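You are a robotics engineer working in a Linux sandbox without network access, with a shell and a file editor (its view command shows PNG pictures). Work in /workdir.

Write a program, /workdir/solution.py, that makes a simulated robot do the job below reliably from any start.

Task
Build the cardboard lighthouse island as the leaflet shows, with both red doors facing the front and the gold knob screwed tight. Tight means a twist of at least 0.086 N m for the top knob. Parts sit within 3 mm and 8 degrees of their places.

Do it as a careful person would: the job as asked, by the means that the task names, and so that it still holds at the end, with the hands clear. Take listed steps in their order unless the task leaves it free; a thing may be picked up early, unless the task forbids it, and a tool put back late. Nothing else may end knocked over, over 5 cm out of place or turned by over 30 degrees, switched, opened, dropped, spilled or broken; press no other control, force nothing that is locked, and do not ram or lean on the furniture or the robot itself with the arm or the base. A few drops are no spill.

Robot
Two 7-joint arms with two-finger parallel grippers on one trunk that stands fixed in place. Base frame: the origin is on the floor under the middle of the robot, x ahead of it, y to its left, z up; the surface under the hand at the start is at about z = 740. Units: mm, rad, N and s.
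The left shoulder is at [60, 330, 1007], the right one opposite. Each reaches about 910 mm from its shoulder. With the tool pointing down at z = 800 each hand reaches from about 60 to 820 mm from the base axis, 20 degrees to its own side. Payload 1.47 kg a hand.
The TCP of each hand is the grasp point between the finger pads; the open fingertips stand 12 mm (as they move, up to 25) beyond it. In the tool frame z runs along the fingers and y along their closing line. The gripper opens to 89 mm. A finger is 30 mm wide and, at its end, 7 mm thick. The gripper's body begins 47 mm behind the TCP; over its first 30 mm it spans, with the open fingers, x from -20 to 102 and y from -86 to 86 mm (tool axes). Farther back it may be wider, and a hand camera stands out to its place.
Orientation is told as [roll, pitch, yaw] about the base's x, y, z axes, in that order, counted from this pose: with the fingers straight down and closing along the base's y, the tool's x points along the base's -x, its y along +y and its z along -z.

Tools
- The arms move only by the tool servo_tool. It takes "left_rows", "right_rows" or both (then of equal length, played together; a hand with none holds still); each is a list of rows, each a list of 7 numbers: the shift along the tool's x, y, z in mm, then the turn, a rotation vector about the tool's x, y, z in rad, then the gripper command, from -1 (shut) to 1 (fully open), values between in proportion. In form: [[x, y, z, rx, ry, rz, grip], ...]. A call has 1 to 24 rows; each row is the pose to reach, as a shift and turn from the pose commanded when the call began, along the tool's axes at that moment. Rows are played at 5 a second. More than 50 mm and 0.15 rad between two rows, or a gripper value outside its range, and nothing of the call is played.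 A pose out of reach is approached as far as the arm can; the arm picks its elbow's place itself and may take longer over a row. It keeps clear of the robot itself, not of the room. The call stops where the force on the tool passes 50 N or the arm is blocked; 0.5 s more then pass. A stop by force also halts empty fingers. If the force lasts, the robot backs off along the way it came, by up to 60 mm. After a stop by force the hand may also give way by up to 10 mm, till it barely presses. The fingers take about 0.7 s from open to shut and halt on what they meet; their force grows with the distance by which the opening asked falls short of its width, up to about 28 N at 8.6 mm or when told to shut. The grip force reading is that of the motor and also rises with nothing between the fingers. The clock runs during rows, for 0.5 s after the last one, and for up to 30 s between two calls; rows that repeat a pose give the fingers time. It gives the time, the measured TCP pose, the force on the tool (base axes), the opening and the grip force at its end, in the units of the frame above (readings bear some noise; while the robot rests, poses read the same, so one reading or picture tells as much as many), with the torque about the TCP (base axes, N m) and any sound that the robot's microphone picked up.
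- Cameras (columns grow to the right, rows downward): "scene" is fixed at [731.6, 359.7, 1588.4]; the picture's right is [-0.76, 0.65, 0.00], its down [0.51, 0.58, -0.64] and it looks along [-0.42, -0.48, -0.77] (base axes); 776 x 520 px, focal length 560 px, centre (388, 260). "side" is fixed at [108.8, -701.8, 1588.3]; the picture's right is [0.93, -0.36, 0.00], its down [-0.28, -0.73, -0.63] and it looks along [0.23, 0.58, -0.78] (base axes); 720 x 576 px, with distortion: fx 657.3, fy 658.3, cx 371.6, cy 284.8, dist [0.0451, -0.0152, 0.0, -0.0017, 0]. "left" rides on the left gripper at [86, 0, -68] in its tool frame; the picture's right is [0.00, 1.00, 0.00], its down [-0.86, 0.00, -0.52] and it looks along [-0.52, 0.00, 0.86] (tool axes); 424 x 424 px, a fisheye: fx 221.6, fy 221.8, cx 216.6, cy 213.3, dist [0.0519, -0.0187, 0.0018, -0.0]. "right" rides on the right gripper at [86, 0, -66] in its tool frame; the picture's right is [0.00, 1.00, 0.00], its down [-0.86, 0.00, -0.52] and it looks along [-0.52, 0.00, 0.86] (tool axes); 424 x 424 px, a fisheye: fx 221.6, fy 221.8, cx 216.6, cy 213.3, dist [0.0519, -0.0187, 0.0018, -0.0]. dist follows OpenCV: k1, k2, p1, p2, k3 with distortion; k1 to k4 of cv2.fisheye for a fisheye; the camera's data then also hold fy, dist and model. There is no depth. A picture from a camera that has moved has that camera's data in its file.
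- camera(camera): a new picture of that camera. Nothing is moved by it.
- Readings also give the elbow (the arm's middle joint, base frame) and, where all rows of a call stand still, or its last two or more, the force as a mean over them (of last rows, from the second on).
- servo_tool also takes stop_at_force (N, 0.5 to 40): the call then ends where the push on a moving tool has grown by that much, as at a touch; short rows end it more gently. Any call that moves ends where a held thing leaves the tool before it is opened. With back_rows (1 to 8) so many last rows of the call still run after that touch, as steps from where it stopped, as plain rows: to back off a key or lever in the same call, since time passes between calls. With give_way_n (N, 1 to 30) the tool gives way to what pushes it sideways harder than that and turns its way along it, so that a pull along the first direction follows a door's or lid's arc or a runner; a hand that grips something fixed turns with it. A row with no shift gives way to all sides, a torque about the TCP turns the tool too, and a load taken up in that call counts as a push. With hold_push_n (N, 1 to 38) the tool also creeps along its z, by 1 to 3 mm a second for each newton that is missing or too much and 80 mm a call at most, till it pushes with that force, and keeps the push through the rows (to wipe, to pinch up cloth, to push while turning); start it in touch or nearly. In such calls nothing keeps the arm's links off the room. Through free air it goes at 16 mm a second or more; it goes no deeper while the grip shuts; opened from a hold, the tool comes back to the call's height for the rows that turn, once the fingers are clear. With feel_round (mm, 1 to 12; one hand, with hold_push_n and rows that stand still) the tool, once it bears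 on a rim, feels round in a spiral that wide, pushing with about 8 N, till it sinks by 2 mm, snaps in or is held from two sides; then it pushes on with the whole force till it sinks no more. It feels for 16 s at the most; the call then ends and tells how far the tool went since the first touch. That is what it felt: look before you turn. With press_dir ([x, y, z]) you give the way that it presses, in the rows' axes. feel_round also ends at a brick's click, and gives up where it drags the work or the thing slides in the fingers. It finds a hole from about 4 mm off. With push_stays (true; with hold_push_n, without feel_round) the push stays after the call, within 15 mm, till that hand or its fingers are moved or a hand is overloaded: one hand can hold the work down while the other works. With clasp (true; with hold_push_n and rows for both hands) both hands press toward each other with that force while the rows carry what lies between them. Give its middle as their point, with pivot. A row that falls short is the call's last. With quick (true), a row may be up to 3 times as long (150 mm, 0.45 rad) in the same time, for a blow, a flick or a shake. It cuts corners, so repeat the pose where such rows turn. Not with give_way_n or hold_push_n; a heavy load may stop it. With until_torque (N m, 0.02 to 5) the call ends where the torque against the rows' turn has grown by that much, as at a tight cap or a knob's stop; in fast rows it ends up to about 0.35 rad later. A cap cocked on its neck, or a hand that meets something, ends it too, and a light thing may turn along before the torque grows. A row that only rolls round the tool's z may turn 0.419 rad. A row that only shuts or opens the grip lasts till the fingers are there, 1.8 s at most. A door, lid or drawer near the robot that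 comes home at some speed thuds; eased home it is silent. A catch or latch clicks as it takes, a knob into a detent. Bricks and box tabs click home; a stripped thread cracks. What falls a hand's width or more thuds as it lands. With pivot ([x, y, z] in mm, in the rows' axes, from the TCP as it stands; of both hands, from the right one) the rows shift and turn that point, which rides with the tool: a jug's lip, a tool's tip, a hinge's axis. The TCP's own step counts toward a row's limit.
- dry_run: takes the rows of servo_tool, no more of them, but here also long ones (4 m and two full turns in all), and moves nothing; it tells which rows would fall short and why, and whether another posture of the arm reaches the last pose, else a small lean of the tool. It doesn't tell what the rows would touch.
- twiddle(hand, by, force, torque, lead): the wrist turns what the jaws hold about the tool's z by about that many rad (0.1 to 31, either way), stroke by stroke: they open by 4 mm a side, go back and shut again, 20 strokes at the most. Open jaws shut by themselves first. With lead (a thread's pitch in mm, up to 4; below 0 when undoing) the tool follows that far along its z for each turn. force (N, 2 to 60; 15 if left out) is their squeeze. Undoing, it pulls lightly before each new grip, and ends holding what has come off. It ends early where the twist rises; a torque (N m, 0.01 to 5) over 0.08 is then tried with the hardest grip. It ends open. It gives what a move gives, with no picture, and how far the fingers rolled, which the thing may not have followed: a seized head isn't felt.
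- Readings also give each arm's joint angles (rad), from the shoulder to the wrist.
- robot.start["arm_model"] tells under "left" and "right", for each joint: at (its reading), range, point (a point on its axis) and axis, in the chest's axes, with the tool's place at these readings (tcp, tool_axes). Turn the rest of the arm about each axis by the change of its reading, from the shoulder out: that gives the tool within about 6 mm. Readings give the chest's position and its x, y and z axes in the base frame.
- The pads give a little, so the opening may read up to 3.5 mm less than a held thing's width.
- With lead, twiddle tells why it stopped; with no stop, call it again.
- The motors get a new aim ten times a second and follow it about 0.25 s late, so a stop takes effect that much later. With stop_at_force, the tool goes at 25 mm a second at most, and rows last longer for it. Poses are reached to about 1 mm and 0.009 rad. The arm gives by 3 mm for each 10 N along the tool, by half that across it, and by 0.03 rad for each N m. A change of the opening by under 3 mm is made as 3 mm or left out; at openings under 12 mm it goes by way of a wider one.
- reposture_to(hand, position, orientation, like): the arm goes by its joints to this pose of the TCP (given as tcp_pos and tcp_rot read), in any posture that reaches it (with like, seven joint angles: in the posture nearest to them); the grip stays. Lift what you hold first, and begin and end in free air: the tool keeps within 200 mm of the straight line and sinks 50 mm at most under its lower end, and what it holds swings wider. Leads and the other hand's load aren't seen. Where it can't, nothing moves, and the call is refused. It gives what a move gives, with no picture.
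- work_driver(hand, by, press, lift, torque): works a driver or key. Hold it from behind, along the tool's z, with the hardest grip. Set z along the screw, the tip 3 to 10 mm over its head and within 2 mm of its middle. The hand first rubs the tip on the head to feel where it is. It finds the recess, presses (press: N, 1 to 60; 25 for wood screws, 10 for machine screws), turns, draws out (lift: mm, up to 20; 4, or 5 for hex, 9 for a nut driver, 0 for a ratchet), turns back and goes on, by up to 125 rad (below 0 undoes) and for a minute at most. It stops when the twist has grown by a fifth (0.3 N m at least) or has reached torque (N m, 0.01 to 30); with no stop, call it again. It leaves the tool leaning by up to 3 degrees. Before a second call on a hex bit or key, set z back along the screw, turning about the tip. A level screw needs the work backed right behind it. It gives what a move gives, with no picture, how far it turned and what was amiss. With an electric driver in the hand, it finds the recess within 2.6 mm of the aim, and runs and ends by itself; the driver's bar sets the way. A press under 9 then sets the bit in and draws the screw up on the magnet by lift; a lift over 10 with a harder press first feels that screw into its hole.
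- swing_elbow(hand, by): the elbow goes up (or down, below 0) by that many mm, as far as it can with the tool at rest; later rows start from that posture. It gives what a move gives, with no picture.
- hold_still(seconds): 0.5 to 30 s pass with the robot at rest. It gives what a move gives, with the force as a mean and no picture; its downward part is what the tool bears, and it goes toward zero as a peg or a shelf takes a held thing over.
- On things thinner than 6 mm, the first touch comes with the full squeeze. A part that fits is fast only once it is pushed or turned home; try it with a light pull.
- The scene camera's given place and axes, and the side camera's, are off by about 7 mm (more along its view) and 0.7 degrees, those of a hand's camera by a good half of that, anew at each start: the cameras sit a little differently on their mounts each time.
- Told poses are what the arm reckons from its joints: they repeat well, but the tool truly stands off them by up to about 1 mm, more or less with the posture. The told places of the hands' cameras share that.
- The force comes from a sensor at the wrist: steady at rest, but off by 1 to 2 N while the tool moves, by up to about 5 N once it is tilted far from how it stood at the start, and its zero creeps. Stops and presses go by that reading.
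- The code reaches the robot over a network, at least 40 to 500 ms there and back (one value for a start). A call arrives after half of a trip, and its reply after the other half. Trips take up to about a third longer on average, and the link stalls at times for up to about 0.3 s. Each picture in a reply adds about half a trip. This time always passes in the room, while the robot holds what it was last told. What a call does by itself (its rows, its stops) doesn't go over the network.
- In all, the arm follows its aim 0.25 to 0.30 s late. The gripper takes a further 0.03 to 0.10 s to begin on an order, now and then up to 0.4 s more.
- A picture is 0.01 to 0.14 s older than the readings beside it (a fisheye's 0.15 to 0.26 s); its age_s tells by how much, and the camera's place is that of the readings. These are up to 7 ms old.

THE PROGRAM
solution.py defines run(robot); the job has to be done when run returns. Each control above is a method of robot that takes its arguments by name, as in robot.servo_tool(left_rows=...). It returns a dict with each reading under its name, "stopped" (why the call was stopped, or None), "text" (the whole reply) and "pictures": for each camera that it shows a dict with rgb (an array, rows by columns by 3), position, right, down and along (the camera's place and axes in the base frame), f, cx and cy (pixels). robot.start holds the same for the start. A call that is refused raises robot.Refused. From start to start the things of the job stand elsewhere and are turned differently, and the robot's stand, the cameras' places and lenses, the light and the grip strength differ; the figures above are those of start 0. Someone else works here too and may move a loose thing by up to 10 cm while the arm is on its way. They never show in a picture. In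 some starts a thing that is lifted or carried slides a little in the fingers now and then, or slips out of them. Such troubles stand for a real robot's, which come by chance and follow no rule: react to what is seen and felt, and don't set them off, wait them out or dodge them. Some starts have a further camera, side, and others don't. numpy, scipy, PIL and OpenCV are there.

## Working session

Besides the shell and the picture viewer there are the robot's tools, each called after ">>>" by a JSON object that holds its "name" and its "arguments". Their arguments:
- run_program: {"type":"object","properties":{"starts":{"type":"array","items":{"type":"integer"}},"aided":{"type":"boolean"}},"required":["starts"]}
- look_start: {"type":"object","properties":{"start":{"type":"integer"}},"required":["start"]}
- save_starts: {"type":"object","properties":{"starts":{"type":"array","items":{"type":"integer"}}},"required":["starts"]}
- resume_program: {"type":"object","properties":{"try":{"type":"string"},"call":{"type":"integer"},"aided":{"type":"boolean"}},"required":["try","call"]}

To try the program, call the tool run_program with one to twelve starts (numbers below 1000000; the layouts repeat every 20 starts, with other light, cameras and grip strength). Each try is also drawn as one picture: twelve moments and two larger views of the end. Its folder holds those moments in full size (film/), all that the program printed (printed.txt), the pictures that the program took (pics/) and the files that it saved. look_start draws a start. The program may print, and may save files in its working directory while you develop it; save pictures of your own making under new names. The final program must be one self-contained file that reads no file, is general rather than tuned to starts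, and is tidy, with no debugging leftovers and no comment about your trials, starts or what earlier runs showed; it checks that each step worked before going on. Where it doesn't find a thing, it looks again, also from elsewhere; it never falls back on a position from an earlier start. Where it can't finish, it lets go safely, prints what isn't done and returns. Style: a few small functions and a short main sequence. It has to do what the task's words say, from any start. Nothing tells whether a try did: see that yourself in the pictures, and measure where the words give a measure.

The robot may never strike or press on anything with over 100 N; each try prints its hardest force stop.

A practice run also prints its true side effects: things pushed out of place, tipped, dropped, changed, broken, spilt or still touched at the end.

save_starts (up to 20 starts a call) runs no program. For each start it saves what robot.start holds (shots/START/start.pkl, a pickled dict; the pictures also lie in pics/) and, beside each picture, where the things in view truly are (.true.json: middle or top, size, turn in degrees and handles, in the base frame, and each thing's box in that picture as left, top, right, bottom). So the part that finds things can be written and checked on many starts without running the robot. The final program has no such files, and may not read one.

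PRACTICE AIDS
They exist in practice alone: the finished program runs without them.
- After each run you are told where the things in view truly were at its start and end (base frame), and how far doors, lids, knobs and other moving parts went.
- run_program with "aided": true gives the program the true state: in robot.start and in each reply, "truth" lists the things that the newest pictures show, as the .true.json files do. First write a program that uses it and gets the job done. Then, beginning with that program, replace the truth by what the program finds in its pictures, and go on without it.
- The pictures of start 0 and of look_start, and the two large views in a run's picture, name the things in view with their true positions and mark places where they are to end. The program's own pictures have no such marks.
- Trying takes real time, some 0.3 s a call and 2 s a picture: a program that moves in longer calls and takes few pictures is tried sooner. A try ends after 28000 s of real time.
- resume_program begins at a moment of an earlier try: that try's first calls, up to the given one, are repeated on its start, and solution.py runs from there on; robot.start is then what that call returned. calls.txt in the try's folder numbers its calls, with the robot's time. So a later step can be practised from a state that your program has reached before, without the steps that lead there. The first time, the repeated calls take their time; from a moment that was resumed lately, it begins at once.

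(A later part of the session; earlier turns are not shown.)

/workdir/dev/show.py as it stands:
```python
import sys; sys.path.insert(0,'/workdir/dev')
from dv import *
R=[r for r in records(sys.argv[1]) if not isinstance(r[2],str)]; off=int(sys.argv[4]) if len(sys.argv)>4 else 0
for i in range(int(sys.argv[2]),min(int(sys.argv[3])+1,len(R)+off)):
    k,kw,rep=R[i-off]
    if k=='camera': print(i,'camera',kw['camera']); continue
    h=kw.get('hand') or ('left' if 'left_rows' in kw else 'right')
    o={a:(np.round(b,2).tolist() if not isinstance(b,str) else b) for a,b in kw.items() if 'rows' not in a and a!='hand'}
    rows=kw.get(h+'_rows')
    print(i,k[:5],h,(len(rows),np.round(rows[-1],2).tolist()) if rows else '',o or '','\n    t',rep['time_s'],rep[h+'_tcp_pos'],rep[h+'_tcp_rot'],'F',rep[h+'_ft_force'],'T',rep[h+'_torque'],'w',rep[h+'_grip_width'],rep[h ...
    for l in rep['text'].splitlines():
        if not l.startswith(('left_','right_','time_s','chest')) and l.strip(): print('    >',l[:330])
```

>>> {"name": "run_program", "arguments": {"starts": [41,44,45,50,51,53,55,56]}}

```text
start 41: the program ran to its end; ended at 737 s after 299 calls; force stops 1, the hardest at 78 N; side effects: none; picture: runs/025_start41/film.png
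truly, at the start (base frame, mm): tower foot middle [555.0, 90.0, 759.0], turned -20.0 degrees; large white drum middle [633.0, 227.0, 757.0], turned 21.0 degrees; large red drum middle [479.0, -328.0, 757.0], turned -77.0 degrees; middle white drum middle [663.0, -317.0, 757.0], turned 89.0 degrees; middle red drum middle [455.0, 95.0, 757.0], turned 35.0 degrees; small white drum middle [560.0, 221.0, 757.0], turned -16.0 degrees; small red drum middle [473.0, -473.0, 754.0], turned 3.0 degrees; gallery disc middle [449.0, 185.0, 755.0], turned 135.0 degrees; lantern drum middle [445.0, -419.0, 759.0], turned 167.0 degrees; tower roof middle [640.0, 85.0, 757.0], turned -90.0 degrees; cottage middle [546.0, -320.0, 761.0], turned 7.0 degrees; cottage roof middle [611.0, -445.0, 757.0], turned 94.0 degrees; chimney pot middle [758.0, 154.0, 757.0], turned -58.0 degrees; chimney pot middle [450.0, -213.0, 757.0], turned -2.0 degrees; fir tree middle [794.0, -354.0, 777.0], turned 5.0 degrees; fir tree middle [799.0, -430.0, 777.0], turned -163.0 degrees
truly, at the end (base frame, mm): tower foot middle [671.0, -111.0, 791.0], turned -101.0 degrees; large white drum middle [671.0, -111.0, 809.0], turned -4.0 degrees; large red drum middle [671.0, -111.0, 825.0], turned 20.0 degrees; middle white drum middle [671.0, -111.0, 841.0], turned 37.0 degrees; middle red drum middle [671.0, -111.0, 857.0], turned 12.0 degrees; small white drum middle [671.0, -111.0, 873.0], turned -45.0 degrees; small red drum middle [672.0, -111.0, 889.0], turned 156.0 degrees; gallery disc middle [672.0, -110.0, 903.0], turned 98.0 degrees; lantern drum middle [672.0, -111.0, 919.0], turned -142.0 degrees; tower roof middle [640.0, 85.0, 757.0], turned -90.0 degrees; cottage middle [546.0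, -320.0, 761.0], turned 7.0 degrees; cottage roof middle [611.0, -445.0, 757.0], turned 94.0 degrees; chimney pot middle [758.0, 154.0, 757.0], turned -58.0 degrees; chimney pot middle [450.0, -213.0, 757.0], turned -2.0 degrees; fir tree middle [794.0, -354.0, 777.0], turned 5.0 degrees; fir tree middle [799.0, -430.0, 777.0], turned -163.0 degrees
Trouble with the tower foot: the right hand didn't arrive (out of reach).
Trouble with the tower foot: the base is no longer where it was.
Trouble with the tower roof: no grasp reaches the tower roof.
Trouble with the tower roof: no grasp reaches the tower roof.
Trouble with the tower roof: no grasp reaches the tower roof.
Trouble with the tower roof: no grasp reaches the tower roof.
Trouble with the tower roof: no grasp reaches the tower roof.
Trouble with the tower roof: no grasp reaches the tower roof.
Trouble with the tower roof: no grasp reaches the tower roof.
Trouble with the tower roof: no grasp reaches the tower roof.
Trouble with the tower roof: no grasp reaches the tower roof.
Stopping. Not done: tower roof, gold knob, buoy, boat, cottage, sail, cottage roof, fir tree, fir tree, chimney pot, chimney pot

start 44: the program ran to its end; ended at 1074 s after 378 calls; force stops 0; side effects: none; picture: runs/025_start44/film.png
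truly, at the start (base frame, mm): tower foot middle [467.0, 208.0, 759.0], turned 162.0 degrees; large white drum middle [512.0, 314.0, 757.0], turned 74.0 degrees; large red drum middle [353.0, -166.0, 757.0], turned -58.0 degrees; middle white drum middle [373.0, -68.0, 757.0], turned -85.0 degrees; middle red drum middle [378.0, 154.0, 757.0], turned 120.0 degrees; small white drum middle [662.0, 265.0, 757.0], turned -7.0 degrees; small red drum middle [325.0, -375.0, 753.0], turned 34.0 degrees; gallery disc middle [388.0, 311.0, 755.0], turned -17.0 degrees; lantern drum middle [436.0, -298.0, 759.0], turned 84.0 degrees; tower roof middle [540.0, 185.0, 757.0], turned -90.0 degrees; cottage middle [455.0, -227.0, 761.0], turned 2.0 degrees; cottage roof middle [565.0, -261.0, 757.0], turned 178.0 degrees; chimney pot middle [593.0, 324.0, 757.0], turned -6.0 degrees; chimney pot middle [640.0, -78.0, 757.0], turned 121.0 degrees; fir tree middle [699.0, -246.0, 777.0], turned -168.0 degrees; fir tree middle [717.0, -341.0, 777.0], turned -7.0 degrees
truly, at the end (base frame, mm): tower foot middle [555.0, 67.0, 791.0], turned -91.0 degrees; large white drum middle [554.0, 67.0, 809.0], turned 58.0 degrees; large red drum middle [554.0, 67.0, 825.0], turned 173.0 degrees; middle white drum middle [555.0, 68.0, 841.0], turned -56.0 degrees; middle red drum middle [555.0, 68.0, 857.0], turned 121.0 degrees; small white drum middle [555.0, 68.0, 873.0], turned -33.0 degrees; small red drum middle [555.0, 67.0, 889.0], turned -141.0 degrees; gallery disc middle [554.0, 68.0, 903.0], turned -47.0 degrees; lantern drum middle [554.0, 68.0, 919.0], turned 119.0 degrees; tower roof middle [555.0, 67.0, 937.0], turned -92.0 degrees; cottage middle [574.0, -32.0, 793.0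], turned -91.0 degrees; cottage roof middle [565.0, -261.0, 757.0], turned 178.0 degrees; chimney pot middle [593.0, 324.0, 757.0], turned -6.0 degrees; chimney pot middle [640.0, -78.0, 757.0], turned 121.0 degrees; fir tree middle [699.0, -246.0, 777.0], turned -168.0 degrees; fir tree middle [717.0, -341.0, 777.0], turned -7.0 degrees
Trouble with the cottage: the cottage's door doesn't face the front.
Trouble with the cottage: the cottage's door doesn't face the front.
Trouble with the cottage: the cottage's door doesn't face the front.
Trouble with the cottage: the cottage's door doesn't face the front.
Trouble with the cottage: the cottage's door doesn't face the front.
Trouble with the cottage: the cottage's door doesn't face the front.
Trouble with the cottage: the cottage's door doesn't face the front.
Trouble with the cottage: the cottage's door doesn't face the front.
Trouble with the cottage: the cottage's door doesn't face the front.
Stopping. Not done: cottage, sail, cottage roof, fir tree, fir tree, chimney pot, chimney pot

start 45: the program ran to its end; ended at 1614 s after 634 calls; force stops 0; side effects: none; picture: runs/025_start45/film.png
truly, at the start (base frame, mm): tower foot middle [327.0, 69.0, 759.0], turned -162.0 degrees; large white drum middle [452.0, 211.0, 757.0], turned 93.0 degrees; large red drum middle [245.0, -280.0, 757.0], turned 101.0 degrees; middle white drum middle [439.0, -318.0, 757.0], turned 94.0 degrees; middle red drum middle [250.0, 72.0, 757.0], turned 21.0 degrees; small white drum middle [377.0, 199.0, 757.0], turned -22.0 degrees; small red drum middle [441.0, -460.0, 757.0], turned -180.0 degrees; gallery disc middle [248.0, 177.0, 755.0], turned 64.0 degrees; lantern drum middle [215.0,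 -404.0, 759.0], turned -64.0 degrees; tower roof middle [440.0, 85.0, 757.0], turned -90.0 degrees; cottage middle [327.0, -301.0, 761.0], turned 69.0 degrees; cottage roof middle [440.0, -395.0, 757.0], turned -75.0 degrees; chimney pot middle [465.0, 130.0, 757.0], turned 64.0 degrees; chimney pot middle [277.0, -221.0, 757.0], turned 93.0 degrees; fir tree middle [220.0, -211.0, 777.0], turned 28.0 degrees; fir tree middle [337.0, -522.0, 756.0], turned -81.0 degrees
truly, at the end (base frame, mm): tower foot middle [444.0, -44.0, 791.0], turned -90.0 degrees; large white drum middle [444.0, -44.0, 809.0], turned 63.0 degrees; large red drum middle [444.0, -44.0, 825.0], turned 52.0 degrees; middle white drum middle [443.0, -44.0, 841.0], turned -177.0 degrees; middle red drum middle [444.0, -44.0, 857.0], turned -13.0 degrees; small white drum middle [444.0, -44.0, 873.0], turned -35.0 degrees; small red drum middle [444.0, -43.0, 889.0], turned -146.0 degrees; gallery disc middle [444.0, -44.0, 903.0], turned 53.0 degrees; lantern drum middle [444.0, -44.0, 919.0], turned -27.0 degrees; tower roof middle [444.0, -44.0, 937.0], turned -159.0 degrees; cottage middle [468.0, -141.0, 793.0], turned -89.0 degrees; cottage roof middle [468.0, -142.0, 813.0], turned -89.0 degrees; chimney pot middle [467.0, -127.0, 829.0], turned 4.0 degrees; chimney pot middle [468.0, -156.0, 829.0], turned -104.0 degrees; fir tree middle [389.0, -89.0, 797.0], turned -103.0 degrees; fir tree middle [409.0, -142.0, 797.0], turned -153.0 degrees
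Trouble with the middle white drum: the middle white drum doesn't go on.
Trouble with the cottage: the cottage is not at its place.
Trouble with the cottage: the cottage is nowhere to be seen.
Trouble with the fir tree: the fir tree slipped out.
The lighthouse island is built.

start 50: the program ran to its end; ended at 1099 s after 372 calls; force stops 0; side effects: none; picture: runs/025_start50/film.png
truly, at the start (base frame, mm): tower foot middle [344.0, 215.0, 759.0], turned 40.0 degrees; large white drum middle [366.0, 88.0, 757.0], turned 79.0 degrees; large red drum middle [232.0, -287.0, 757.0], turned -110.0 degrees; middle white drum middle [439.0, -295.0, 757.0], turned -90.0 degrees; middle red drum middle [271.0, 117.0, 757.0], turned 0.0 degrees; small white drum middle [252.0, 36.0, 757.0], turned 151.0 degrees; small red drum middle [255.0, -381.0, 757.0], turned -63.0 degrees; gallery disc middle [249.0, 210.0, 755.0], turned -116.0 degrees; lantern drum middle [288.0, -443.0, 759.0], turned 166.0 degrees; tower roof middle [440.0, 85.0, 757.0], turned -90.0 degrees; cottage middle [367.0, -299.0, 761.0], turned -23.0 degrees; cottage roof middle [424.0, -459.0, 757.0], turned 101.0 degrees; chimney pot middle [539.0, 148.0, 757.0], turned 104.0 degrees; chimney pot middle [264.0, -225.0, 757.0], turned -24.0 degrees; fir tree middle [477.0, -290.0, 767.0], turned -59.0 degrees; fir tree middle [587.0, -381.0, 777.0], turned -93.0 degrees
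truly, at the end (base frame, mm): tower foot middle [448.0, -43.0, 791.0], turned -91.0 degrees; large white drum middle [447.0, -43.0, 809.0], turned 43.0 degrees; large red drum middle [448.0, -43.0, 825.0], turned -112.0 degrees; middle white drum middle [448.0, -43.0, 841.0], turned -27.0 degrees; middle red drum middle [448.0, -43.0, 857.0], turned -35.0 degrees; small white drum middle [448.0, -43.0, 873.0], turned 167.0 degrees; small red drum middle [448.0, -43.0, 889.0], turned -26.0 degrees; gallery disc middle [448.0, -43.0, 903.0], turned -134.0 degrees; lantern drum middle [448.0, -43.0, 919.0], turned -134.0 degrees; tower roof middle [448.0, -43.0, 937.0], turned -103.0 degrees; cottage middle [468.0, -142.0, 793.0], turned -91.0 degrees; cottage roof middle [424.0, -459.0, 757.0], turned 101.0 degrees; chimney pot middle [539.0, 148.0, 757.0], turned 104.0 degrees; chimney pot middle [264.0, -225.0, 757.0], turned -24.0 degrees; fir tree middle [469.0, -261.0, 765.0], turned 102.0 degrees; fir tree middle [587.0, -381.0, 777.0], turned -93.0 degrees
Trouble with the cottage: the cottage is no longer where it was.
Trouble with the cottage: the cottage's door doesn't face the front.
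Trouble with the cottage: the cottage's door doesn't face the front.
Trouble with the cottage: the cottage's door doesn't face the front.
Trouble with the cottage: the cottage's door doesn't face the front.
Trouble with the cottage: the cottage's door doesn't face the front.
Trouble with the cottage: the cottage's door doesn't face the front.
Trouble with the cottage: the cottage's door doesn't face the front.
Trouble with the cottage: the cottage's door doesn't face the front.
Stopping. Not done: cottage, sail, cottage roof, fir tree, fir tree, chimney pot, chimney pot

start 51: the program ran to its end; ended at 1593 s after 543 calls; force stops 0; side effects: none; picture: runs/025_start51/film.png
truly, at the start (base frame, mm): tower foot middle [418.0, 287.0, 759.0], turned -99.0 degrees; large white drum middle [490.0, 335.0, 757.0], turned -90.0 degrees; large red drum middle [279.0, -180.0, 757.0], turned -57.0 degrees; middle white drum middle [490.0, -145.0, 757.0], turned -90.0 degrees; middle red drum middle [315.0, 225.0, 757.0], turned 90.0 degrees; small white drum middle [422.0, 367.0, 757.0], turned -13.0 degrees; small red drum middle [380.0, -221.0, 757.0], turned -138.0 degrees; gallery disc middle [328.0, 347.0, 755.0], turned 135.0 degrees; lantern drum middle [409.0, -328.0, 755.0], turned 32.0 degrees; tower roof middle [551.0, 226.0, 757.0], turned 77.0 degrees; cottage middle [405.0, -150.0, 761.0], turned -110.0 degrees; cottage roof middle [290.0, -323.0, 755.0], turned -105.0 degrees; chimney pot middle [593.0, 141.0, 757.0], turned -81.0 degrees; chimney pot middle [350.0, -52.0, 757.0], turned -86.0 degrees; fir tree middle [584.0, -34.0, 765.0], turned 14.0 degrees; fir tree middle [529.0, -371.0, 756.0], turned -5.0 degrees
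truly, at the end (base frame, mm): tower foot middle [509.0, 120.0, 791.0], turned -95.0 degrees; large white drum middle [509.0, 119.0, 809.0], turned -125.0 degrees; large red drum middle [509.0, 119.0, 825.0], turned 13.0 degrees; middle white drum middle [510.0, 119.0, 841.0], turned -65.0 degrees; middle red drum middle [509.0, 119.0, 857.0], turned 74.0 degrees; small white drum middle [510.0, 119.0, 873.0], turned -50.0 degrees; small red drum middle [510.0, 119.0, 889.0], turned -98.0 degrees; gallery disc middle [509.0, 119.0, 903.0], turned 99.0 degrees; lantern drum middle [509.0, 119.0, 919.0], turned 148.0 degrees; tower roof middle [509.0, 119.0, 937.0], turned 89.0 degrees; cottage middle [523.0, 19.0, 793.0], turned -95.0 degrees; cottage roof middle [523.0, 20.0, 813.0], turned -94.0 degrees; chimney pot middle [593.0, 141.0, 757.0], turned -81.0 degrees; chimney pot middle [524.0, 35.0, 829.0], turned 176.0 degrees; fir tree middle [465.0, 25.0, 797.0], turned -41.0 degrees; fir tree middle [449.0, 81.0, 797.0], turned 125.0 degrees
Trouble with the middle red drum: the middle red drum is no longer where it was.
Trouble with the cottage: the cottage's door doesn't face the front.
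Trouble with the cottage: the cottage's door doesn't face the front.
Trouble with the chimney pot: no grasp reaches the chimney pot.
Trouble with the chimney pot: no grasp reaches the chimney pot.
Trouble with the chimney pot: no grasp reaches the chimney pot.
Trouble with the chimney pot: no grasp reaches the chimney pot.
Trouble with the chimney pot: no grasp reaches the chimney pot.
Trouble with the chimney pot: no grasp reaches the chimney pot.
Trouble with the chimney pot: no grasp reaches the chimney pot.
Trouble with the chimney pot: no grasp reaches the chimney pot.
Trouble with the chimney pot: no grasp reaches the chimney pot.
Trouble with the chimney pot: no grasp reaches the chimney pot.
Stopping. Not done: chimney pot

start 53: the program ran to its end; ended at 1195 s after 443 calls; force stops 0; side effects: none; picture: runs/025_start53/film.png
truly, at the start (base frame, mm): tower foot middle [408.0, 98.0, 759.0], turned 77.0 degrees; large white drum middle [490.0, 185.0, 757.0], turned -90.0 degrees; large red drum middle [278.0, -295.0, 757.0], turned -77.0 degrees; middle white drum middle [490.0, -295.0, 757.0], turned -90.0 degrees; middle red drum middle [363.0, 239.0, 757.0], turned 98.0 degrees; small white drum middle [405.0, 185.0, 757.0], turned -90.0 degrees; small red drum middle [405.0, -359.0, 757.0], turned 47.0 degrees; gallery disc middle [297.0, 150.0, 755.0], turned -4.0 degrees; lantern drum middle [292.0, -439.0, 759.0], turned -179.0 degrees; tower roof middle [513.0, 74.0, 757.0], turned 75.0 degrees; cottage middle [429.0, -277.0, 761.0], turned -67.0 degrees; cottage roof middle [385.0, -474.0, 755.0], turned 50.0 degrees; chimney pot middle [532.0, 236.0, 757.0], turned -117.0 degrees; chimney pot middle [298.0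, -197.0, 757.0], turned -42.0 degrees; fir tree middle [604.0, -221.0, 765.0], turned -138.0 degrees; fir tree middle [478.0, -421.0, 777.0], turned 178.0 degrees
truly, at the end (base frame, mm): tower foot middle [498.0, -43.0, 791.0], turned -92.0 degrees; large white drum middle [498.0, -43.0, 809.0], turned -148.0 degrees; large red drum middle [498.0, -42.0, 825.0], turned -35.0 degrees; middle white drum middle [498.0, -43.0, 841.0], turned -23.0 degrees; middle red drum middle [498.0, -43.0, 857.0], turned 20.0 degrees; small white drum middle [498.0, -43.0, 873.0], turned -108.0 degrees; small red drum middle [498.0, -43.0, 889.0], turned 50.0 degrees; gallery disc middle [498.0, -43.0, 903.0], turned -20.0 degrees; lantern drum middle [498.0, -43.0, 919.0], turned -113.0 degrees; tower roof middle [498.0, -43.0, 937.0], turned 73.0 degrees; cottage middle [517.0, -142.0, 793.0], turned -92.0 degrees; cottage roof middle [385.0, -474.0, 755.0], turned 50.0 degrees; chimney pot middle [532.0, 236.0, 757.0], turned -117.0 degrees; chimney pot middle [298.0, -197.0, 757.0], turned -42.0 degrees; fir tree middle [604.0, -221.0, 765.0], turned -138.0 degrees; fir tree middle [478.0, -421.0, 777.0], turned 178.0 degrees
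Trouble with the sail: the sail slipped out.
Trouble with the sail: the sail is no longer where it was.
Trouble with the sail: no grasp reaches the sail.
Trouble with the sail: no grasp reaches the sail.
Trouble with the sail: no grasp reaches the sail.
Trouble with the sail: no grasp reaches the sail.
Trouble with the sail: no grasp reaches the sail.
Trouble with the sail: no grasp reaches the sail.
Trouble with the sail: no grasp reaches the sail.
Stopping. Not done: sail, cottage roof, fir tree, fir tree, chimney pot, chimney pot

start 55: the program crashed; ended at 564 s after 222 calls; force stops 0; side effects: lighthouse dome is still touched; picture: runs/025_start55/film.png
truly, at the start (base frame, mm): tower foot middle [505.0, 190.0, 759.0], turned -20.0 degrees; large white drum middle [606.0, 307.0, 757.0], turned 110.0 degrees; large red drum middle [432.0, -173.0, 757.0], turned -173.0 degrees; middle white drum middle [590.0, -195.0, 757.0], turned -90.0 degrees; middle red drum middle [395.0, 164.0, 757.0], turned -87.0 degrees; small white drum middle [478.0, 323.0, 757.0], turned -175.0 degrees; small red drum middle [493.0, -371.0, 755.0], turned 80.0 degrees; gallery disc middle [420.0, 285.0, 755.0], turned -90.0 degrees; lantern drum middle [393.0, -262.0, 759.0], turned 7.0 degrees; tower roof middle [602.0, 201.0, 757.0], turned 175.0 degrees; cottage middle [505.0, -200.0, 761.0], turned -110.0 degrees; cottage roof middle [606.0, -272.0, 757.0], turned -128.0 degrees; chimney pot middle [693.0, 124.0, 757.0], turned 148.0 degrees; chimney pot middle [381.0, -97.0, 757.0], turned -124.0 degrees; fir tree middle [657.0, -153.0, 766.0], turned 62.0 degrees; fir tree middle [498.0, -265.0, 777.0], turned 13.0 degrees
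truly, at the end (base frame, mm): tower foot middle [596.0, 57.0, 791.0], turned -90.0 degrees; large white drum middle [596.0, 56.0, 809.0], turned 74.0 degrees; large red drum middle [596.0, 56.0, 825.0], turned -125.0 degrees; middle white drum middle [596.0, 57.0, 841.0], turned 1.0 degrees; middle red drum middle [596.0, 56.0, 857.0], turned -88.0 degrees; small white drum middle [596.0, 57.0, 873.0], turned 155.0 degrees; small red drum middle [596.0, 57.0, 889.0], turned -160.0 degrees; gallery disc middle [596.0, 56.0, 903.0], turned -119.0 degrees; lantern drum middle [596.0, 56.0, 919.0], turned 21.0 degrees; tower roof middle [597.0, 57.0, 942.0], turned -168.0 degrees; cottage middle [505.0, -200.0, 761.0], turned -110.0 degrees; cottage roof middle [606.0, -272.0, 757.0], turned -128.0 degrees; chimney pot middle [693.0, 124.0, 757.0], turned 148.0 degrees; chimney pot middle [381.0, -97.0, 757.0], turned -124.0 degrees; fir tree middle [657.0, -153.0, 766.0], turned 62.0 degrees; fir tree middle [498.0, -265.0, 777.0], turned 13.0 degrees
Traceback (most recent call last):
  File "solution.py", line 1599, in run
    _run(_Rec(robot))
    ~~~~^^^^^^^^^^^^^
  File "solution.py", line 1558, in run
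    finish(table)
    ~~~~~~^^^^^^^
  File "solution.py", line 1565, in finish
    build(table, table.steps[0])
    ~~~~~^^^^^^^^^^^^^^^^^^^^^^^
  File "solution.py", line 1539, in build
    set_part(table, step, attempt)
    ~~~~~~~~^^^^^^^^^^^^^^^^^^^^^^
  File "solution.py", line 1523, in set_part
    push_on(table, step, hand)
    ~~~~~~~^^^^^^^^^^^^^^^^^^^
  File "solution.py", line 1391, in push_on
    lower(step, hand, seated if on else frame(miss) @ seated, lowest, min(4 + number / 2, 7))
    ~~~~~^^^^^^^^^^^^^^^^^^^^^^^^^^^^^^^^^^^^^^^^^^^^^^^^^^^^^^^^^^^^^^^^^^^^^^^^^^^^^^^^^^^^
  File "solution.py", line 1373, in lower
    if hand.play([up(z) @ seated for z in heights + heights[-1:]], stop_at_force=force - 1):
       ~~~~~~~~~^^^^^^^^^^^^^^^^^^^^^^^^^^^^^^^^^^^^^^^^^^^^^^^^^^^^^^^^^^^^^^^^^^^^^^^^^^^
  File "solution.py", line 772, in play
    self.reply = self.robot.servo_tool(**{self.name + '_rows': rows}, **options)
                 ~~~~~~~~~~~~~~~~~~~~~^^^^^^^^^^^^^^^^^^^^^^^^^^^^^^^^^^^^^^^^^^
  File "solution.py", line 1592, in call
    try: rep = getattr(s._r, k)(**kw)
               ~~~~~~~~~~~~~~~~^^^^^^
Refused: row 1 steps farther than a row can; nothing moved

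start 56: the program ran to its end; ended at 1060 s after 391 calls; force stops 0; side effects: none; picture: runs/025_start56/film.png
truly, at the start (base frame, mm): tower foot middle [505.0, 140.0, 759.0], turned -20.0 degrees; large white drum middle [701.0, 287.0, 757.0], turned 3.0 degrees; large red drum middle [382.0, -94.0, 757.0], turned 15.0 degrees; middle white drum middle [566.0, -226.0, 757.0], turned 176.0 degrees; middle red drum middle [410.0, 171.0, 757.0], turned -4.0 degrees; small white drum middle [497.0, 218.0, 757.0], turned 161.0 degrees; small red drum middle [426.0, -365.0, 757.0], turned 41.0 degrees; gallery disc middle [420.0, 235.0, 755.0], turned -90.0 degrees; lantern drum middle [557.0, -428.0, 755.0], turned 28.0 degrees; tower roof middle [398.0, 93.0, 757.0], turned -133.0 degrees; cottage middle [482.0, -221.0, 761.0], turned 0.0 degrees; cottage roof middle [748.0, -320.0, 757.0], turned 171.0 degrees; chimney pot middle [644.0, 221.0, 757.0], turned -132.0 degrees; chimney pot middle [411.0, -169.0, 757.0], turned -31.0 degrees; fir tree middle [638.0, -219.0, 777.0], turned 103.0 degrees; fir tree middle [732.0, -377.0, 777.0], turned 80.0 degrees
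truly, at the end (base frame, mm): tower foot middle [600.0, 10.0, 791.0], turned -94.0 degrees; large white drum middle [600.0, 9.0, 809.0], turned -43.0 degrees; large red drum middle [600.0, 9.0, 825.0], turned 77.0 degrees; middle white drum middle [600.0, 9.0, 841.0], turned -173.0 degrees; middle red drum middle [600.0, 10.0, 857.0], turned 42.0 degrees; small white drum middle [600.0, 10.0, 873.0], turned 140.0 degrees; small red drum middle [600.0, 10.0, 889.0], turned -32.0 degrees; gallery disc middle [599.0, 10.0, 903.0], turned -109.0 degrees; lantern drum middle [600.0, 10.0, 919.0], turned 139.0 degrees; tower roof middle [599.0, 10.0, 937.0], turned -137.0 degrees; cottage middle [618.0, -89.0, 793.0], turned -93.0 degrees; cottage roof middle [748.0, -320.0, 757.0], turned 171.0 degrees; chimney pot middle [644.0, 221.0, 757.0], turned -132.0 degrees; chimney pot middle [411.0, -169.0, 757.0], turned -31.0 degrees; fir tree middle [638.0, -219.0, 777.0], turned 103.0 degrees; fir tree middle [732.0, -377.0, 777.0], turned 80.0 degrees
Trouble with the cottage: the cottage's door doesn't face the front.
Trouble with the cottage: the cottage's door doesn't face the front.
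Trouble with the cottage: the cottage's door doesn't face the front.
Trouble with the cottage: the cottage's door doesn't face the front.
Trouble with the cottage: the cottage's door doesn't face the front.
Trouble with the cottage: the cottage's door doesn't face the front.
Trouble with the cottage: the cottage's door doesn't face the front.
Trouble with the cottage: the cottage's door doesn't face the front.
Trouble with the cottage: the cottage's door doesn't face the front.
Stopping. Not done: cottage, sail, cottage roof, fir tree, fir tree, chimney pot, chimney pot
```

```bash
cd /workdir/runs; for s in 41 44 51 56 45; do echo "#### $s"; grep -v "again\|  new \|calibr" 025_start$s/log.txt | sed -n '1,/== large white/p' | cut -c1-140; done
```

```text
#### 41
== tower foot 40 77
   plan left cost 2.9 match 0.66 lean 15 wound 219 [-3. -0. 28.] [555.6  90.9 759. ] tilt 0
      grip 58 58.0 18.7 [0.2, -0.1, 0.4]
      held 0.71/0.71 [-0.9  0.3 -0.9  0.1 -0.3 -0. ] 58.0
      board 0.93 n 611 [0.26 0.37 0.6 ] [-1.72 -2.67  0.13]
      push left 105.4 lowest 105.4 meets 161.7 [0.2  0.11] [-0.1, 0.0, 0.3]
      board 0.92 n 752 [ 0.9  -0.36  0.66] [-0.96 -3.18 -3.28]
      seated 0.74 [0.   0.14 2.21] [0.86 0.59 0.35]
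      board 0.83 n 677 [-1.98  1.02  0.71] [ 2.37 -3.31  2.39]
      seated 0.60 [-0.01  0.23  0.42] [-0.    0.   -0.06]
      door 11.7
   plan right cost 3.4 lean 45 wound 75 [16.  0. 23.]
      via rest right [ 3.06 -1.5  -1.55  1.47 -2.13  2.02 -1.13] None
Trouble with the tower foot: the right hand didn't arrive (out of reach).
      board 0.08 n 754 [ 0.93 -0.06  1.04] [-0.85 -0.24  0.17]
      board 0.08 n 767 [3.27 0.27 0.51] [ 0.86  0.15 56.59]
Trouble with the tower foot: the base is no longer where it was.
      board 0.85 n 704 [-0.78  0.64 -0.52] [-0.67  0.64  3.38]
      seated 0.77 [-0.28 -0.47  0.83] [ 0.44 -0.06 -0.18]
      board 0.80 n 681 [-0.   -0.08  0.51] [ 0.53 -4.67 -2.58]
      seated 0.61 [-0.15 -0.31  0.2 ] [ 0.2   0.25 -0.57]
      door 9.4
   plan right cost 3.5 lean 45 wound 68 [16. -0. 23.]
      grip 58 56.0 18.0 [0.2, -0.2, -0.9]
      board 0.81 n 681 [0.12 0.07 0.33] [ 0.07 -4.14  0.82]
      seated 0.56 [-0.22 -0.06  0.39] [ 0.3   0.3  -0.47]
      door -0.0
== large white drum 91 219
#### 44
== tower foot 40 86
      via rest left [ 2.12 -1.23 -1.16  1.76 -1.14  1.88 -1.67] None
   plan left cost 2.7 match 0.70 lean 0 wound 145 [ 0.  0. 29.] [467.2 207.8 758.4] tilt 0
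      grip 58 58.0 20.6 [0.1, -0.1, 0.1]
      held 0.61/0.65 [-1.5  0.3  0.   0.4 -0.4 -0.1] 58.0
      board 0.91 n 810 [-0.36 -0.04 -0.09] [ 0.65 -0.74 -1.02]
      push left 106.3 lowest 106.7 meets 161.7 [-0.4   0.05] [-0.2, -0.4, -0.4]
      board 0.90 n 928 [ 0.08  0.15 -0.19] [ 1.35 -1.18  0.45]
      seated 0.77 [-0.31  0.1   0.83] [-0.1  -0.15  0.25]
      board 0.82 n 675 [0.48 0.   0.2 ] [ 0.31 -1.68  0.88]
      seated 0.76 [-0.12  0.25  0.2 ] [-0.21  0.24 -0.29]
      door -10.6
   plan left cost 3.4 lean 45 wound 258 [16. -0. 23.]
      grip 58 58.0 20.9 [-0.2, -0.2, 0.1]
      board 0.80 n 672 [0.2  0.18 0.06] [ 0.72 -1.49  0.35]
      seated 0.74 [0.45 0.43 0.37] [0.1  0.39 0.19]
      door -0.1
== large white drum 70 192
#### 51
== tower foot 40 92
   plan left cost 2.6 match 0.78 lean 0 wound 177 [ 0.  0. 29.] [417.9 288.4 758.8] tilt 0
      grip 58 58.0 18.7 [-0.2, 0.0, 0.3]
      via rest left [ 1.7  -1.62 -1.43  2.5  -1.49  1.7   0.89] None
      held 0.75/0.75 [-0.3  0.7 -0.3 -0.  -0.1  0. ] 57.7
      board 0.84 n 867 [-0.15 -0.07 -0.25] [0.5  0.89 2.33]
      push left 107.2 lowest 106.8 meets 161.7 [ 0.3  -0.09] [0.1, 0.0, 0.0]
      board 0.82 n 915 [0.24 0.04 0.02] [ 0.36 -1.07 -2.32]
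      seated 0.79 [0.09 0.18 0.11] [0.36 0.89 0.09]
      via rest left [ 2.37 -1.05 -1.35  1.88 -1.01  1.59  0.91] None
      board 0.80 n 679 [ 0.13  0.69 -0.45] [ 0.05 -0.59  0.52]
      seated 0.67 [0.22 0.25 0.48] [ 0.31  0.34 -0.25]
      door -7.6
   plan left cost 3.4 lean 45 wound 244 [16.  0. 24.]
      grip 58 55.9 16.3 [0.1, 0.0, -0.1]
      board 0.81 n 679 [ 0.48  0.08 -0.36] [0.62 0.1  0.11]
      seated 0.68 [-0.11  0.54  0.6 ] [0.14 0.39 0.21]
      door 0.1
== large white drum 71 201
#### 56
== tower foot 40 84
      via rest left [ 2.33 -0.93 -1.5   1.52 -0.93  1.65 -1.88] None
   plan left cost 2.6 match 0.61 lean 0 wound 171 [ 0.  0. 29.] [506.7 141.9 758.8] tilt 0
      grip 58 56.4 18.3 [0.2, -0.1, 0.0]
      via rest left [ 2.56 -0.56 -2.11  2.15 -0.68  0.81  0.32] None
      held 0.78/0.78 [-0.8  0.2 -0.8 -0.2 -0.2  0. ] 56.4
      board 0.90 n 761 [0.81 0.41 0.27] [ 2.29 -1.11 -1.05]
      push left 159.3 lowest 107.3 meets 161.7 [0.08 0.57] [-1.3, 2.3, 4.2]
      held 0.75/0.75 [ 0.1  0.   0.  -0.1  0.   0.1] 56.4
      board 0.91 n 734 [ 0.17  0.12 -0.34] [ 0.4  -0.2  -0.72]
      stuck at 159.3 > 161.7 meets 161.7 [-0.1  -1.91]
      push left 106.6 lowest 107.3 meets 161.7 [-0.18 -0.31] [-1.2, -2.4, 1.1]
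      board 0.89 n 767 [-0.07  0.81 -0.13] [ 0.51 -1.37 -0.13]
      seated 0.78 [0.43 0.17 0.49] [ 0.58 -0.48 -0.72]
      board 0.83 n 679 [ 0.45 -0.3   0.33] [ 1.65 -1.26  1.14]
      seated 0.71 [0.18 0.31 0.32] [0.11 0.32 0.12]
      door 14.7
   plan right cost 3.4 lean 45 wound 78 [16.  0. 23.]
      grip 58 58.0 18.7 [-0.6, -3.6, 1.0]
      board 0.84 n 682 [0.37 0.55 0.38] [ 2.14 -1.19 -1.83]
      seated 0.70 [0.27 0.16 0.5 ] [ 0.05  0.12 -0.21]
      door -2.1
== large white drum 81 211
#### 45
== tower foot 40 86
   plan left cost 2.6 match 0.83 lean 0 wound 179 [ 0.  0. 29.] [326.8  68.6 758.9] tilt 0
      grip 58 58.0 18.7 [-0.4, -0.2, 0.1]
      via rest left [ 2.34 -0.77 -1.59  2.51 -1.03  0.95  0.73] None
      held 0.79/0.79 [-0.6  0.1 -0.6 -0.1  0.3  0. ] 58.0
      board 0.81 n 902 [ 0.27 -0.15 -0.97] [ 0.1   0.57 -0.01]
      push left 109.3 lowest 108.7 meets 161.7 [ 0.36 -0.01] [0.0, 0.0, -0.2]
      board 0.82 n 924 [ 0.29 -0.07 -0.18] [ 0.22 -2.43 -0.58]
      seated 0.84 [-0.27  0.13  0.04] [ 0.37 -0.45 -0.26]
      board 0.84 n 692 [-0.5   0.66  0.98] [ 1.79 -4.51  1.35]
      seated 0.66 [-0.37  0.1   0.59] [0.12 0.24 0.05]
      door -11.4
   plan right cost 3.4 lean 45 wound 153 [16. -0. 23.]
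      grip 58 56.0 18.6 [0.3, 0.5, 0.2]
      board 0.83 n 694 [-0.48  0.07  1.33] [ 1.84 -4.36  2.46]
      seated 0.63 [ 0.46 -0.07  0.55] [-0.16  0.06 -0.19]
      door -0.6
== large white drum 71 197
```

```bash
cd /workdir/dev && grep -n "78\|force" ../runs/025_start41/calls.txt | head; python3 show.py 025_start41 58 76 | cut -c1-260
```

```text
78:78 190.5 s servo_tool
178:178 409.8 s servo_tool
219:219 478.1 s servo_tool
278:278 664.7 s camera
58 servo left (21, [-536.3, -76.21, -271.97, 0.16, -0.22, -1.2, 0.53])  
    t 136.3 [280.2, 430.7, 1088.8] [0.005, -0.003, -2.716] F [0.0, 0.2, 0.2] T [-0.02, 0.0, -0.01] w 68.0 0.1
    > left joints allow a turn about the tool's z of: [4.712, -4.887]
59 servo right (22, [75.66, -377.54, 193.18, 0.0, -0.0, -2.88, 1.0])  
    t 141.5 [506.3, -116.8, 897.0] [-0.004, 0.002, -0.693] F [0.1, 0.0, -0.2] T [-0.01, 0.01, 0.0] w 88.8 0.2
    > right joints allow a turn about the tool's z of: [4.887, -1.745]
60 servo right (7, [5.67, 91.59, 57.72, 0.0, 0.0, -0.69, 1.0])  
    t 143.5 [560.1, -42.8, 840.1] [0.002, 0.003, -0.002] F [0.1, 0.3, 0.0] T [-0.03, 0.01, 0.0] w 88.8 0.2
    > right joints allow a turn about the tool's z of: [5.236, -1.047]
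61 camera right
62 servo right (15, [-80.97, 5.22, 5.21, 0.33, -0.74, 0.8, 0.53])  
    t 149.6 [635.6, -38.6, 835.6] [-0.053, -0.735, -0.765] F [-0.2, -0.1, -0.9] T [-0.06, -0.07, 0.01] w 68.0 0.1
    > right hand out of reach, approached as far as the arm can: row 13 (row 13: joint 1 at its end (1 is at the shoulder); short by 6.0 mm and 0.07 rad)
    > right joints allow a turn about the tool's z of: [4.189, -1.92]
63 servo right (22, [-131.95, -372.19, -111.78, 0.47, 0.37, 1.88, 0.53])  
    t 150.5 [636.6, -39.8, 865.7] [-0.049, -0.733, -0.768] F [0.1, -0.1, -1.0] T [-0.07, -0.06, 0.0] w 68.0 0.0
    > right hand out of reach, approached as far as the arm can: row 1 (row 1: joint 1 at its end (1 is at the shoulder); short by 10.0 mm and 0.0 rad)
    > right joints allow a turn about the tool's z of: [4.189, -1.92]
64 repos right  {'position': [280.0, -430.0, 1090.0], 'orientation': [0.0, 0.0, 2.71], 'like': [0.1, -0.8, -0.2, 2.3, -0.2, 1.6, 0.3]} 
    t 152.2 [649.9, -146.0, 922.3] [0.1, -0.525, -1.127] F [1.0, 2.3, -1.3] T [-0.17, 0.02, -0.02] w 68.5 1.0
    > stops so far: 1, the hardest at 78 N
    > stopped (right hand): the force on the tool passed its limit at 78 N (the readings are from after the stop); the commanded pose is now the measured one
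65 servo right (9, [131.82, 35.83, 28.64, -0.07, -0.25, -0.24, 0.53])  
    t 154.0 [643.7, -55.8, 955.5] [0.031, -0.749, -0.908] F [0.3, -0.6, -0.7] T [0.0, -0.01, 0.01] w 68.0 0.1
    > right hand out of reach, approached as far as the arm can: row 5 (row 5: joint 1 at its end (1 is at the shoulder); short by 16.0 mm and 0.052 rad)
    > right joints allow a turn about the tool's z of: [4.189, -1.92]
    > stops so far: 1, the hardest at 78 N
66 servo right (22, [-124.13, -432.37, -59.64, 0.71, 0.31, 2.16, 0.53])  
    t 154.8 [643.8, -57.9, 963.9] [0.032, -0.749, -0.909] F [-0.2, -0.3, -0.6] T [-0.02, -0.07, 0.02] w 68.0 0.1
    > right hand out of reach, approached as far as the arm can: row 1 (row 1: joint 1 at its end (1 is at the shoulder); short by 17.0 mm and 0.0 rad)
    > right joints allow a turn about the tool's z of: [4.189, -1.92]
    > stops so far: 1, the hardest at 78 N
67 repos right  {'position': [280.0, -430.0, 1090.0], 'orientation': [0.0, 0.0, 2.71], 'like': [0.1, -0.8, -0.2, 2.3, -0.2, 1.6, 0.3]} 
    t 158.9 [279.8, -430.1, 1089.8] [-0.003, 0.0, 2.715] F [0.0, -0.1, 0.1] T [0.01, 0.0, 0.0] w 68.0 0.1
    > stops so far: 1, the hardest at 78 N
68 servo right (22, [138.07, -407.36, 104.03, -0.0, -0.0, -2.83, 0.53])  
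    t 164.0 [574.4, -116.1, 986.2] [-0.007, 0.002, -0.74] F [0.0, -0.3, 0.3] T [0.04, -0.02, -0.01] w 68.0 0.1
    > right joints allow a turn about the tool's z of: [5.585, -1.047]
    > stops so far: 1, the hardest at 78 N
69 servo right (8, [-1.46, 102.44, 55.3, 0.0, 0.0, -0.67, 0.53])  
    t 166.2 [644.8, -41.5, 929.9] [-0.007, 0.004, -0.07] F [0.1, 0.0, 0.0] T [0.0, 0.02, 0.0] w 68.0 0.0
    > right joints allow a turn about the tool's z of: [6.109, -0.524]
    > stops so far: 1, the hardest at 78 N
70 camera right
71 servo right (22, [259.39, -318.17, -125.93, -0.01, 0.01, 2.69, 0.53])  
    t 171.5 [364.2, -342.3, 1057.5] [-0.002, 0.011, -2.756] F [0.0, 0.1, -0.2] T [-0.02, 0.01, -0.01] w 68.0 0.2
    > right joints allow a turn about the tool's z of: [4.887, -4.189]
    > stops so far: 1, the hardest at 78 N
72 servo right (8, [-111.41, 51.89, -30.54, 0.0, 0.0, 0.81, 0.53])  
    t 173.7 [281.1, -432.1, 1087.4] [-0.008, 0.005, 2.719] F [0.1, 0.0, 0.0] T [0.0, 0.01, 0.0] w 68.0 0.0
    > right joints allow a turn about the tool's z of: [4.887, -4.887]
    > stops so far: 1, the hardest at 78 N
73 servo left (2, [-0.77, 0.44, -1.11, 0.0, 0.0, -0.0, 0.53])  
    t 174.7 [280.0, 430.1, 1089.1] [0.003, -0.003, -2.716] F [-0.1, -0.1, -0.1] T [0.01, -0.01, 0.0] w 68.0 0.2
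    > left joints allow a turn about the tool's z of: [4.712, -4.887]
    > stops so far: 1, the hardest at 78 N
74 servo right (22, [-24.45, -310.02, 0.2, 0.01, -0.01, -2.97, 0.53])  
    t 179.7 [385.7, -138.5, 1088.7] [-0.007, -0.002, -0.592] F [-0.1, -0.3, 0.3] T [0.03, -0.02, 0.0] w 68.0 0.1
    > right joints allow a turn about the tool's z of: [5.061, -2.269]
    > stops so far: 1, the hardest at 78 N
75 servo right (4, [10.56, 41.07, -0.26, 0.0, 0.0, -0.4, 0.53])  
    t 181.1 [399.6, -99.2, 1089.2] [-0.002, 0.005, -0.192] F [0.0, 0.1, -0.1] T [-0.02, 0.0, 0.0] w 68.0 0.1
    > right joints allow a turn about the tool's z of: [5.411, -0.873]
    > stops so far: 1, the hardest at 78 N
76 camera right
```

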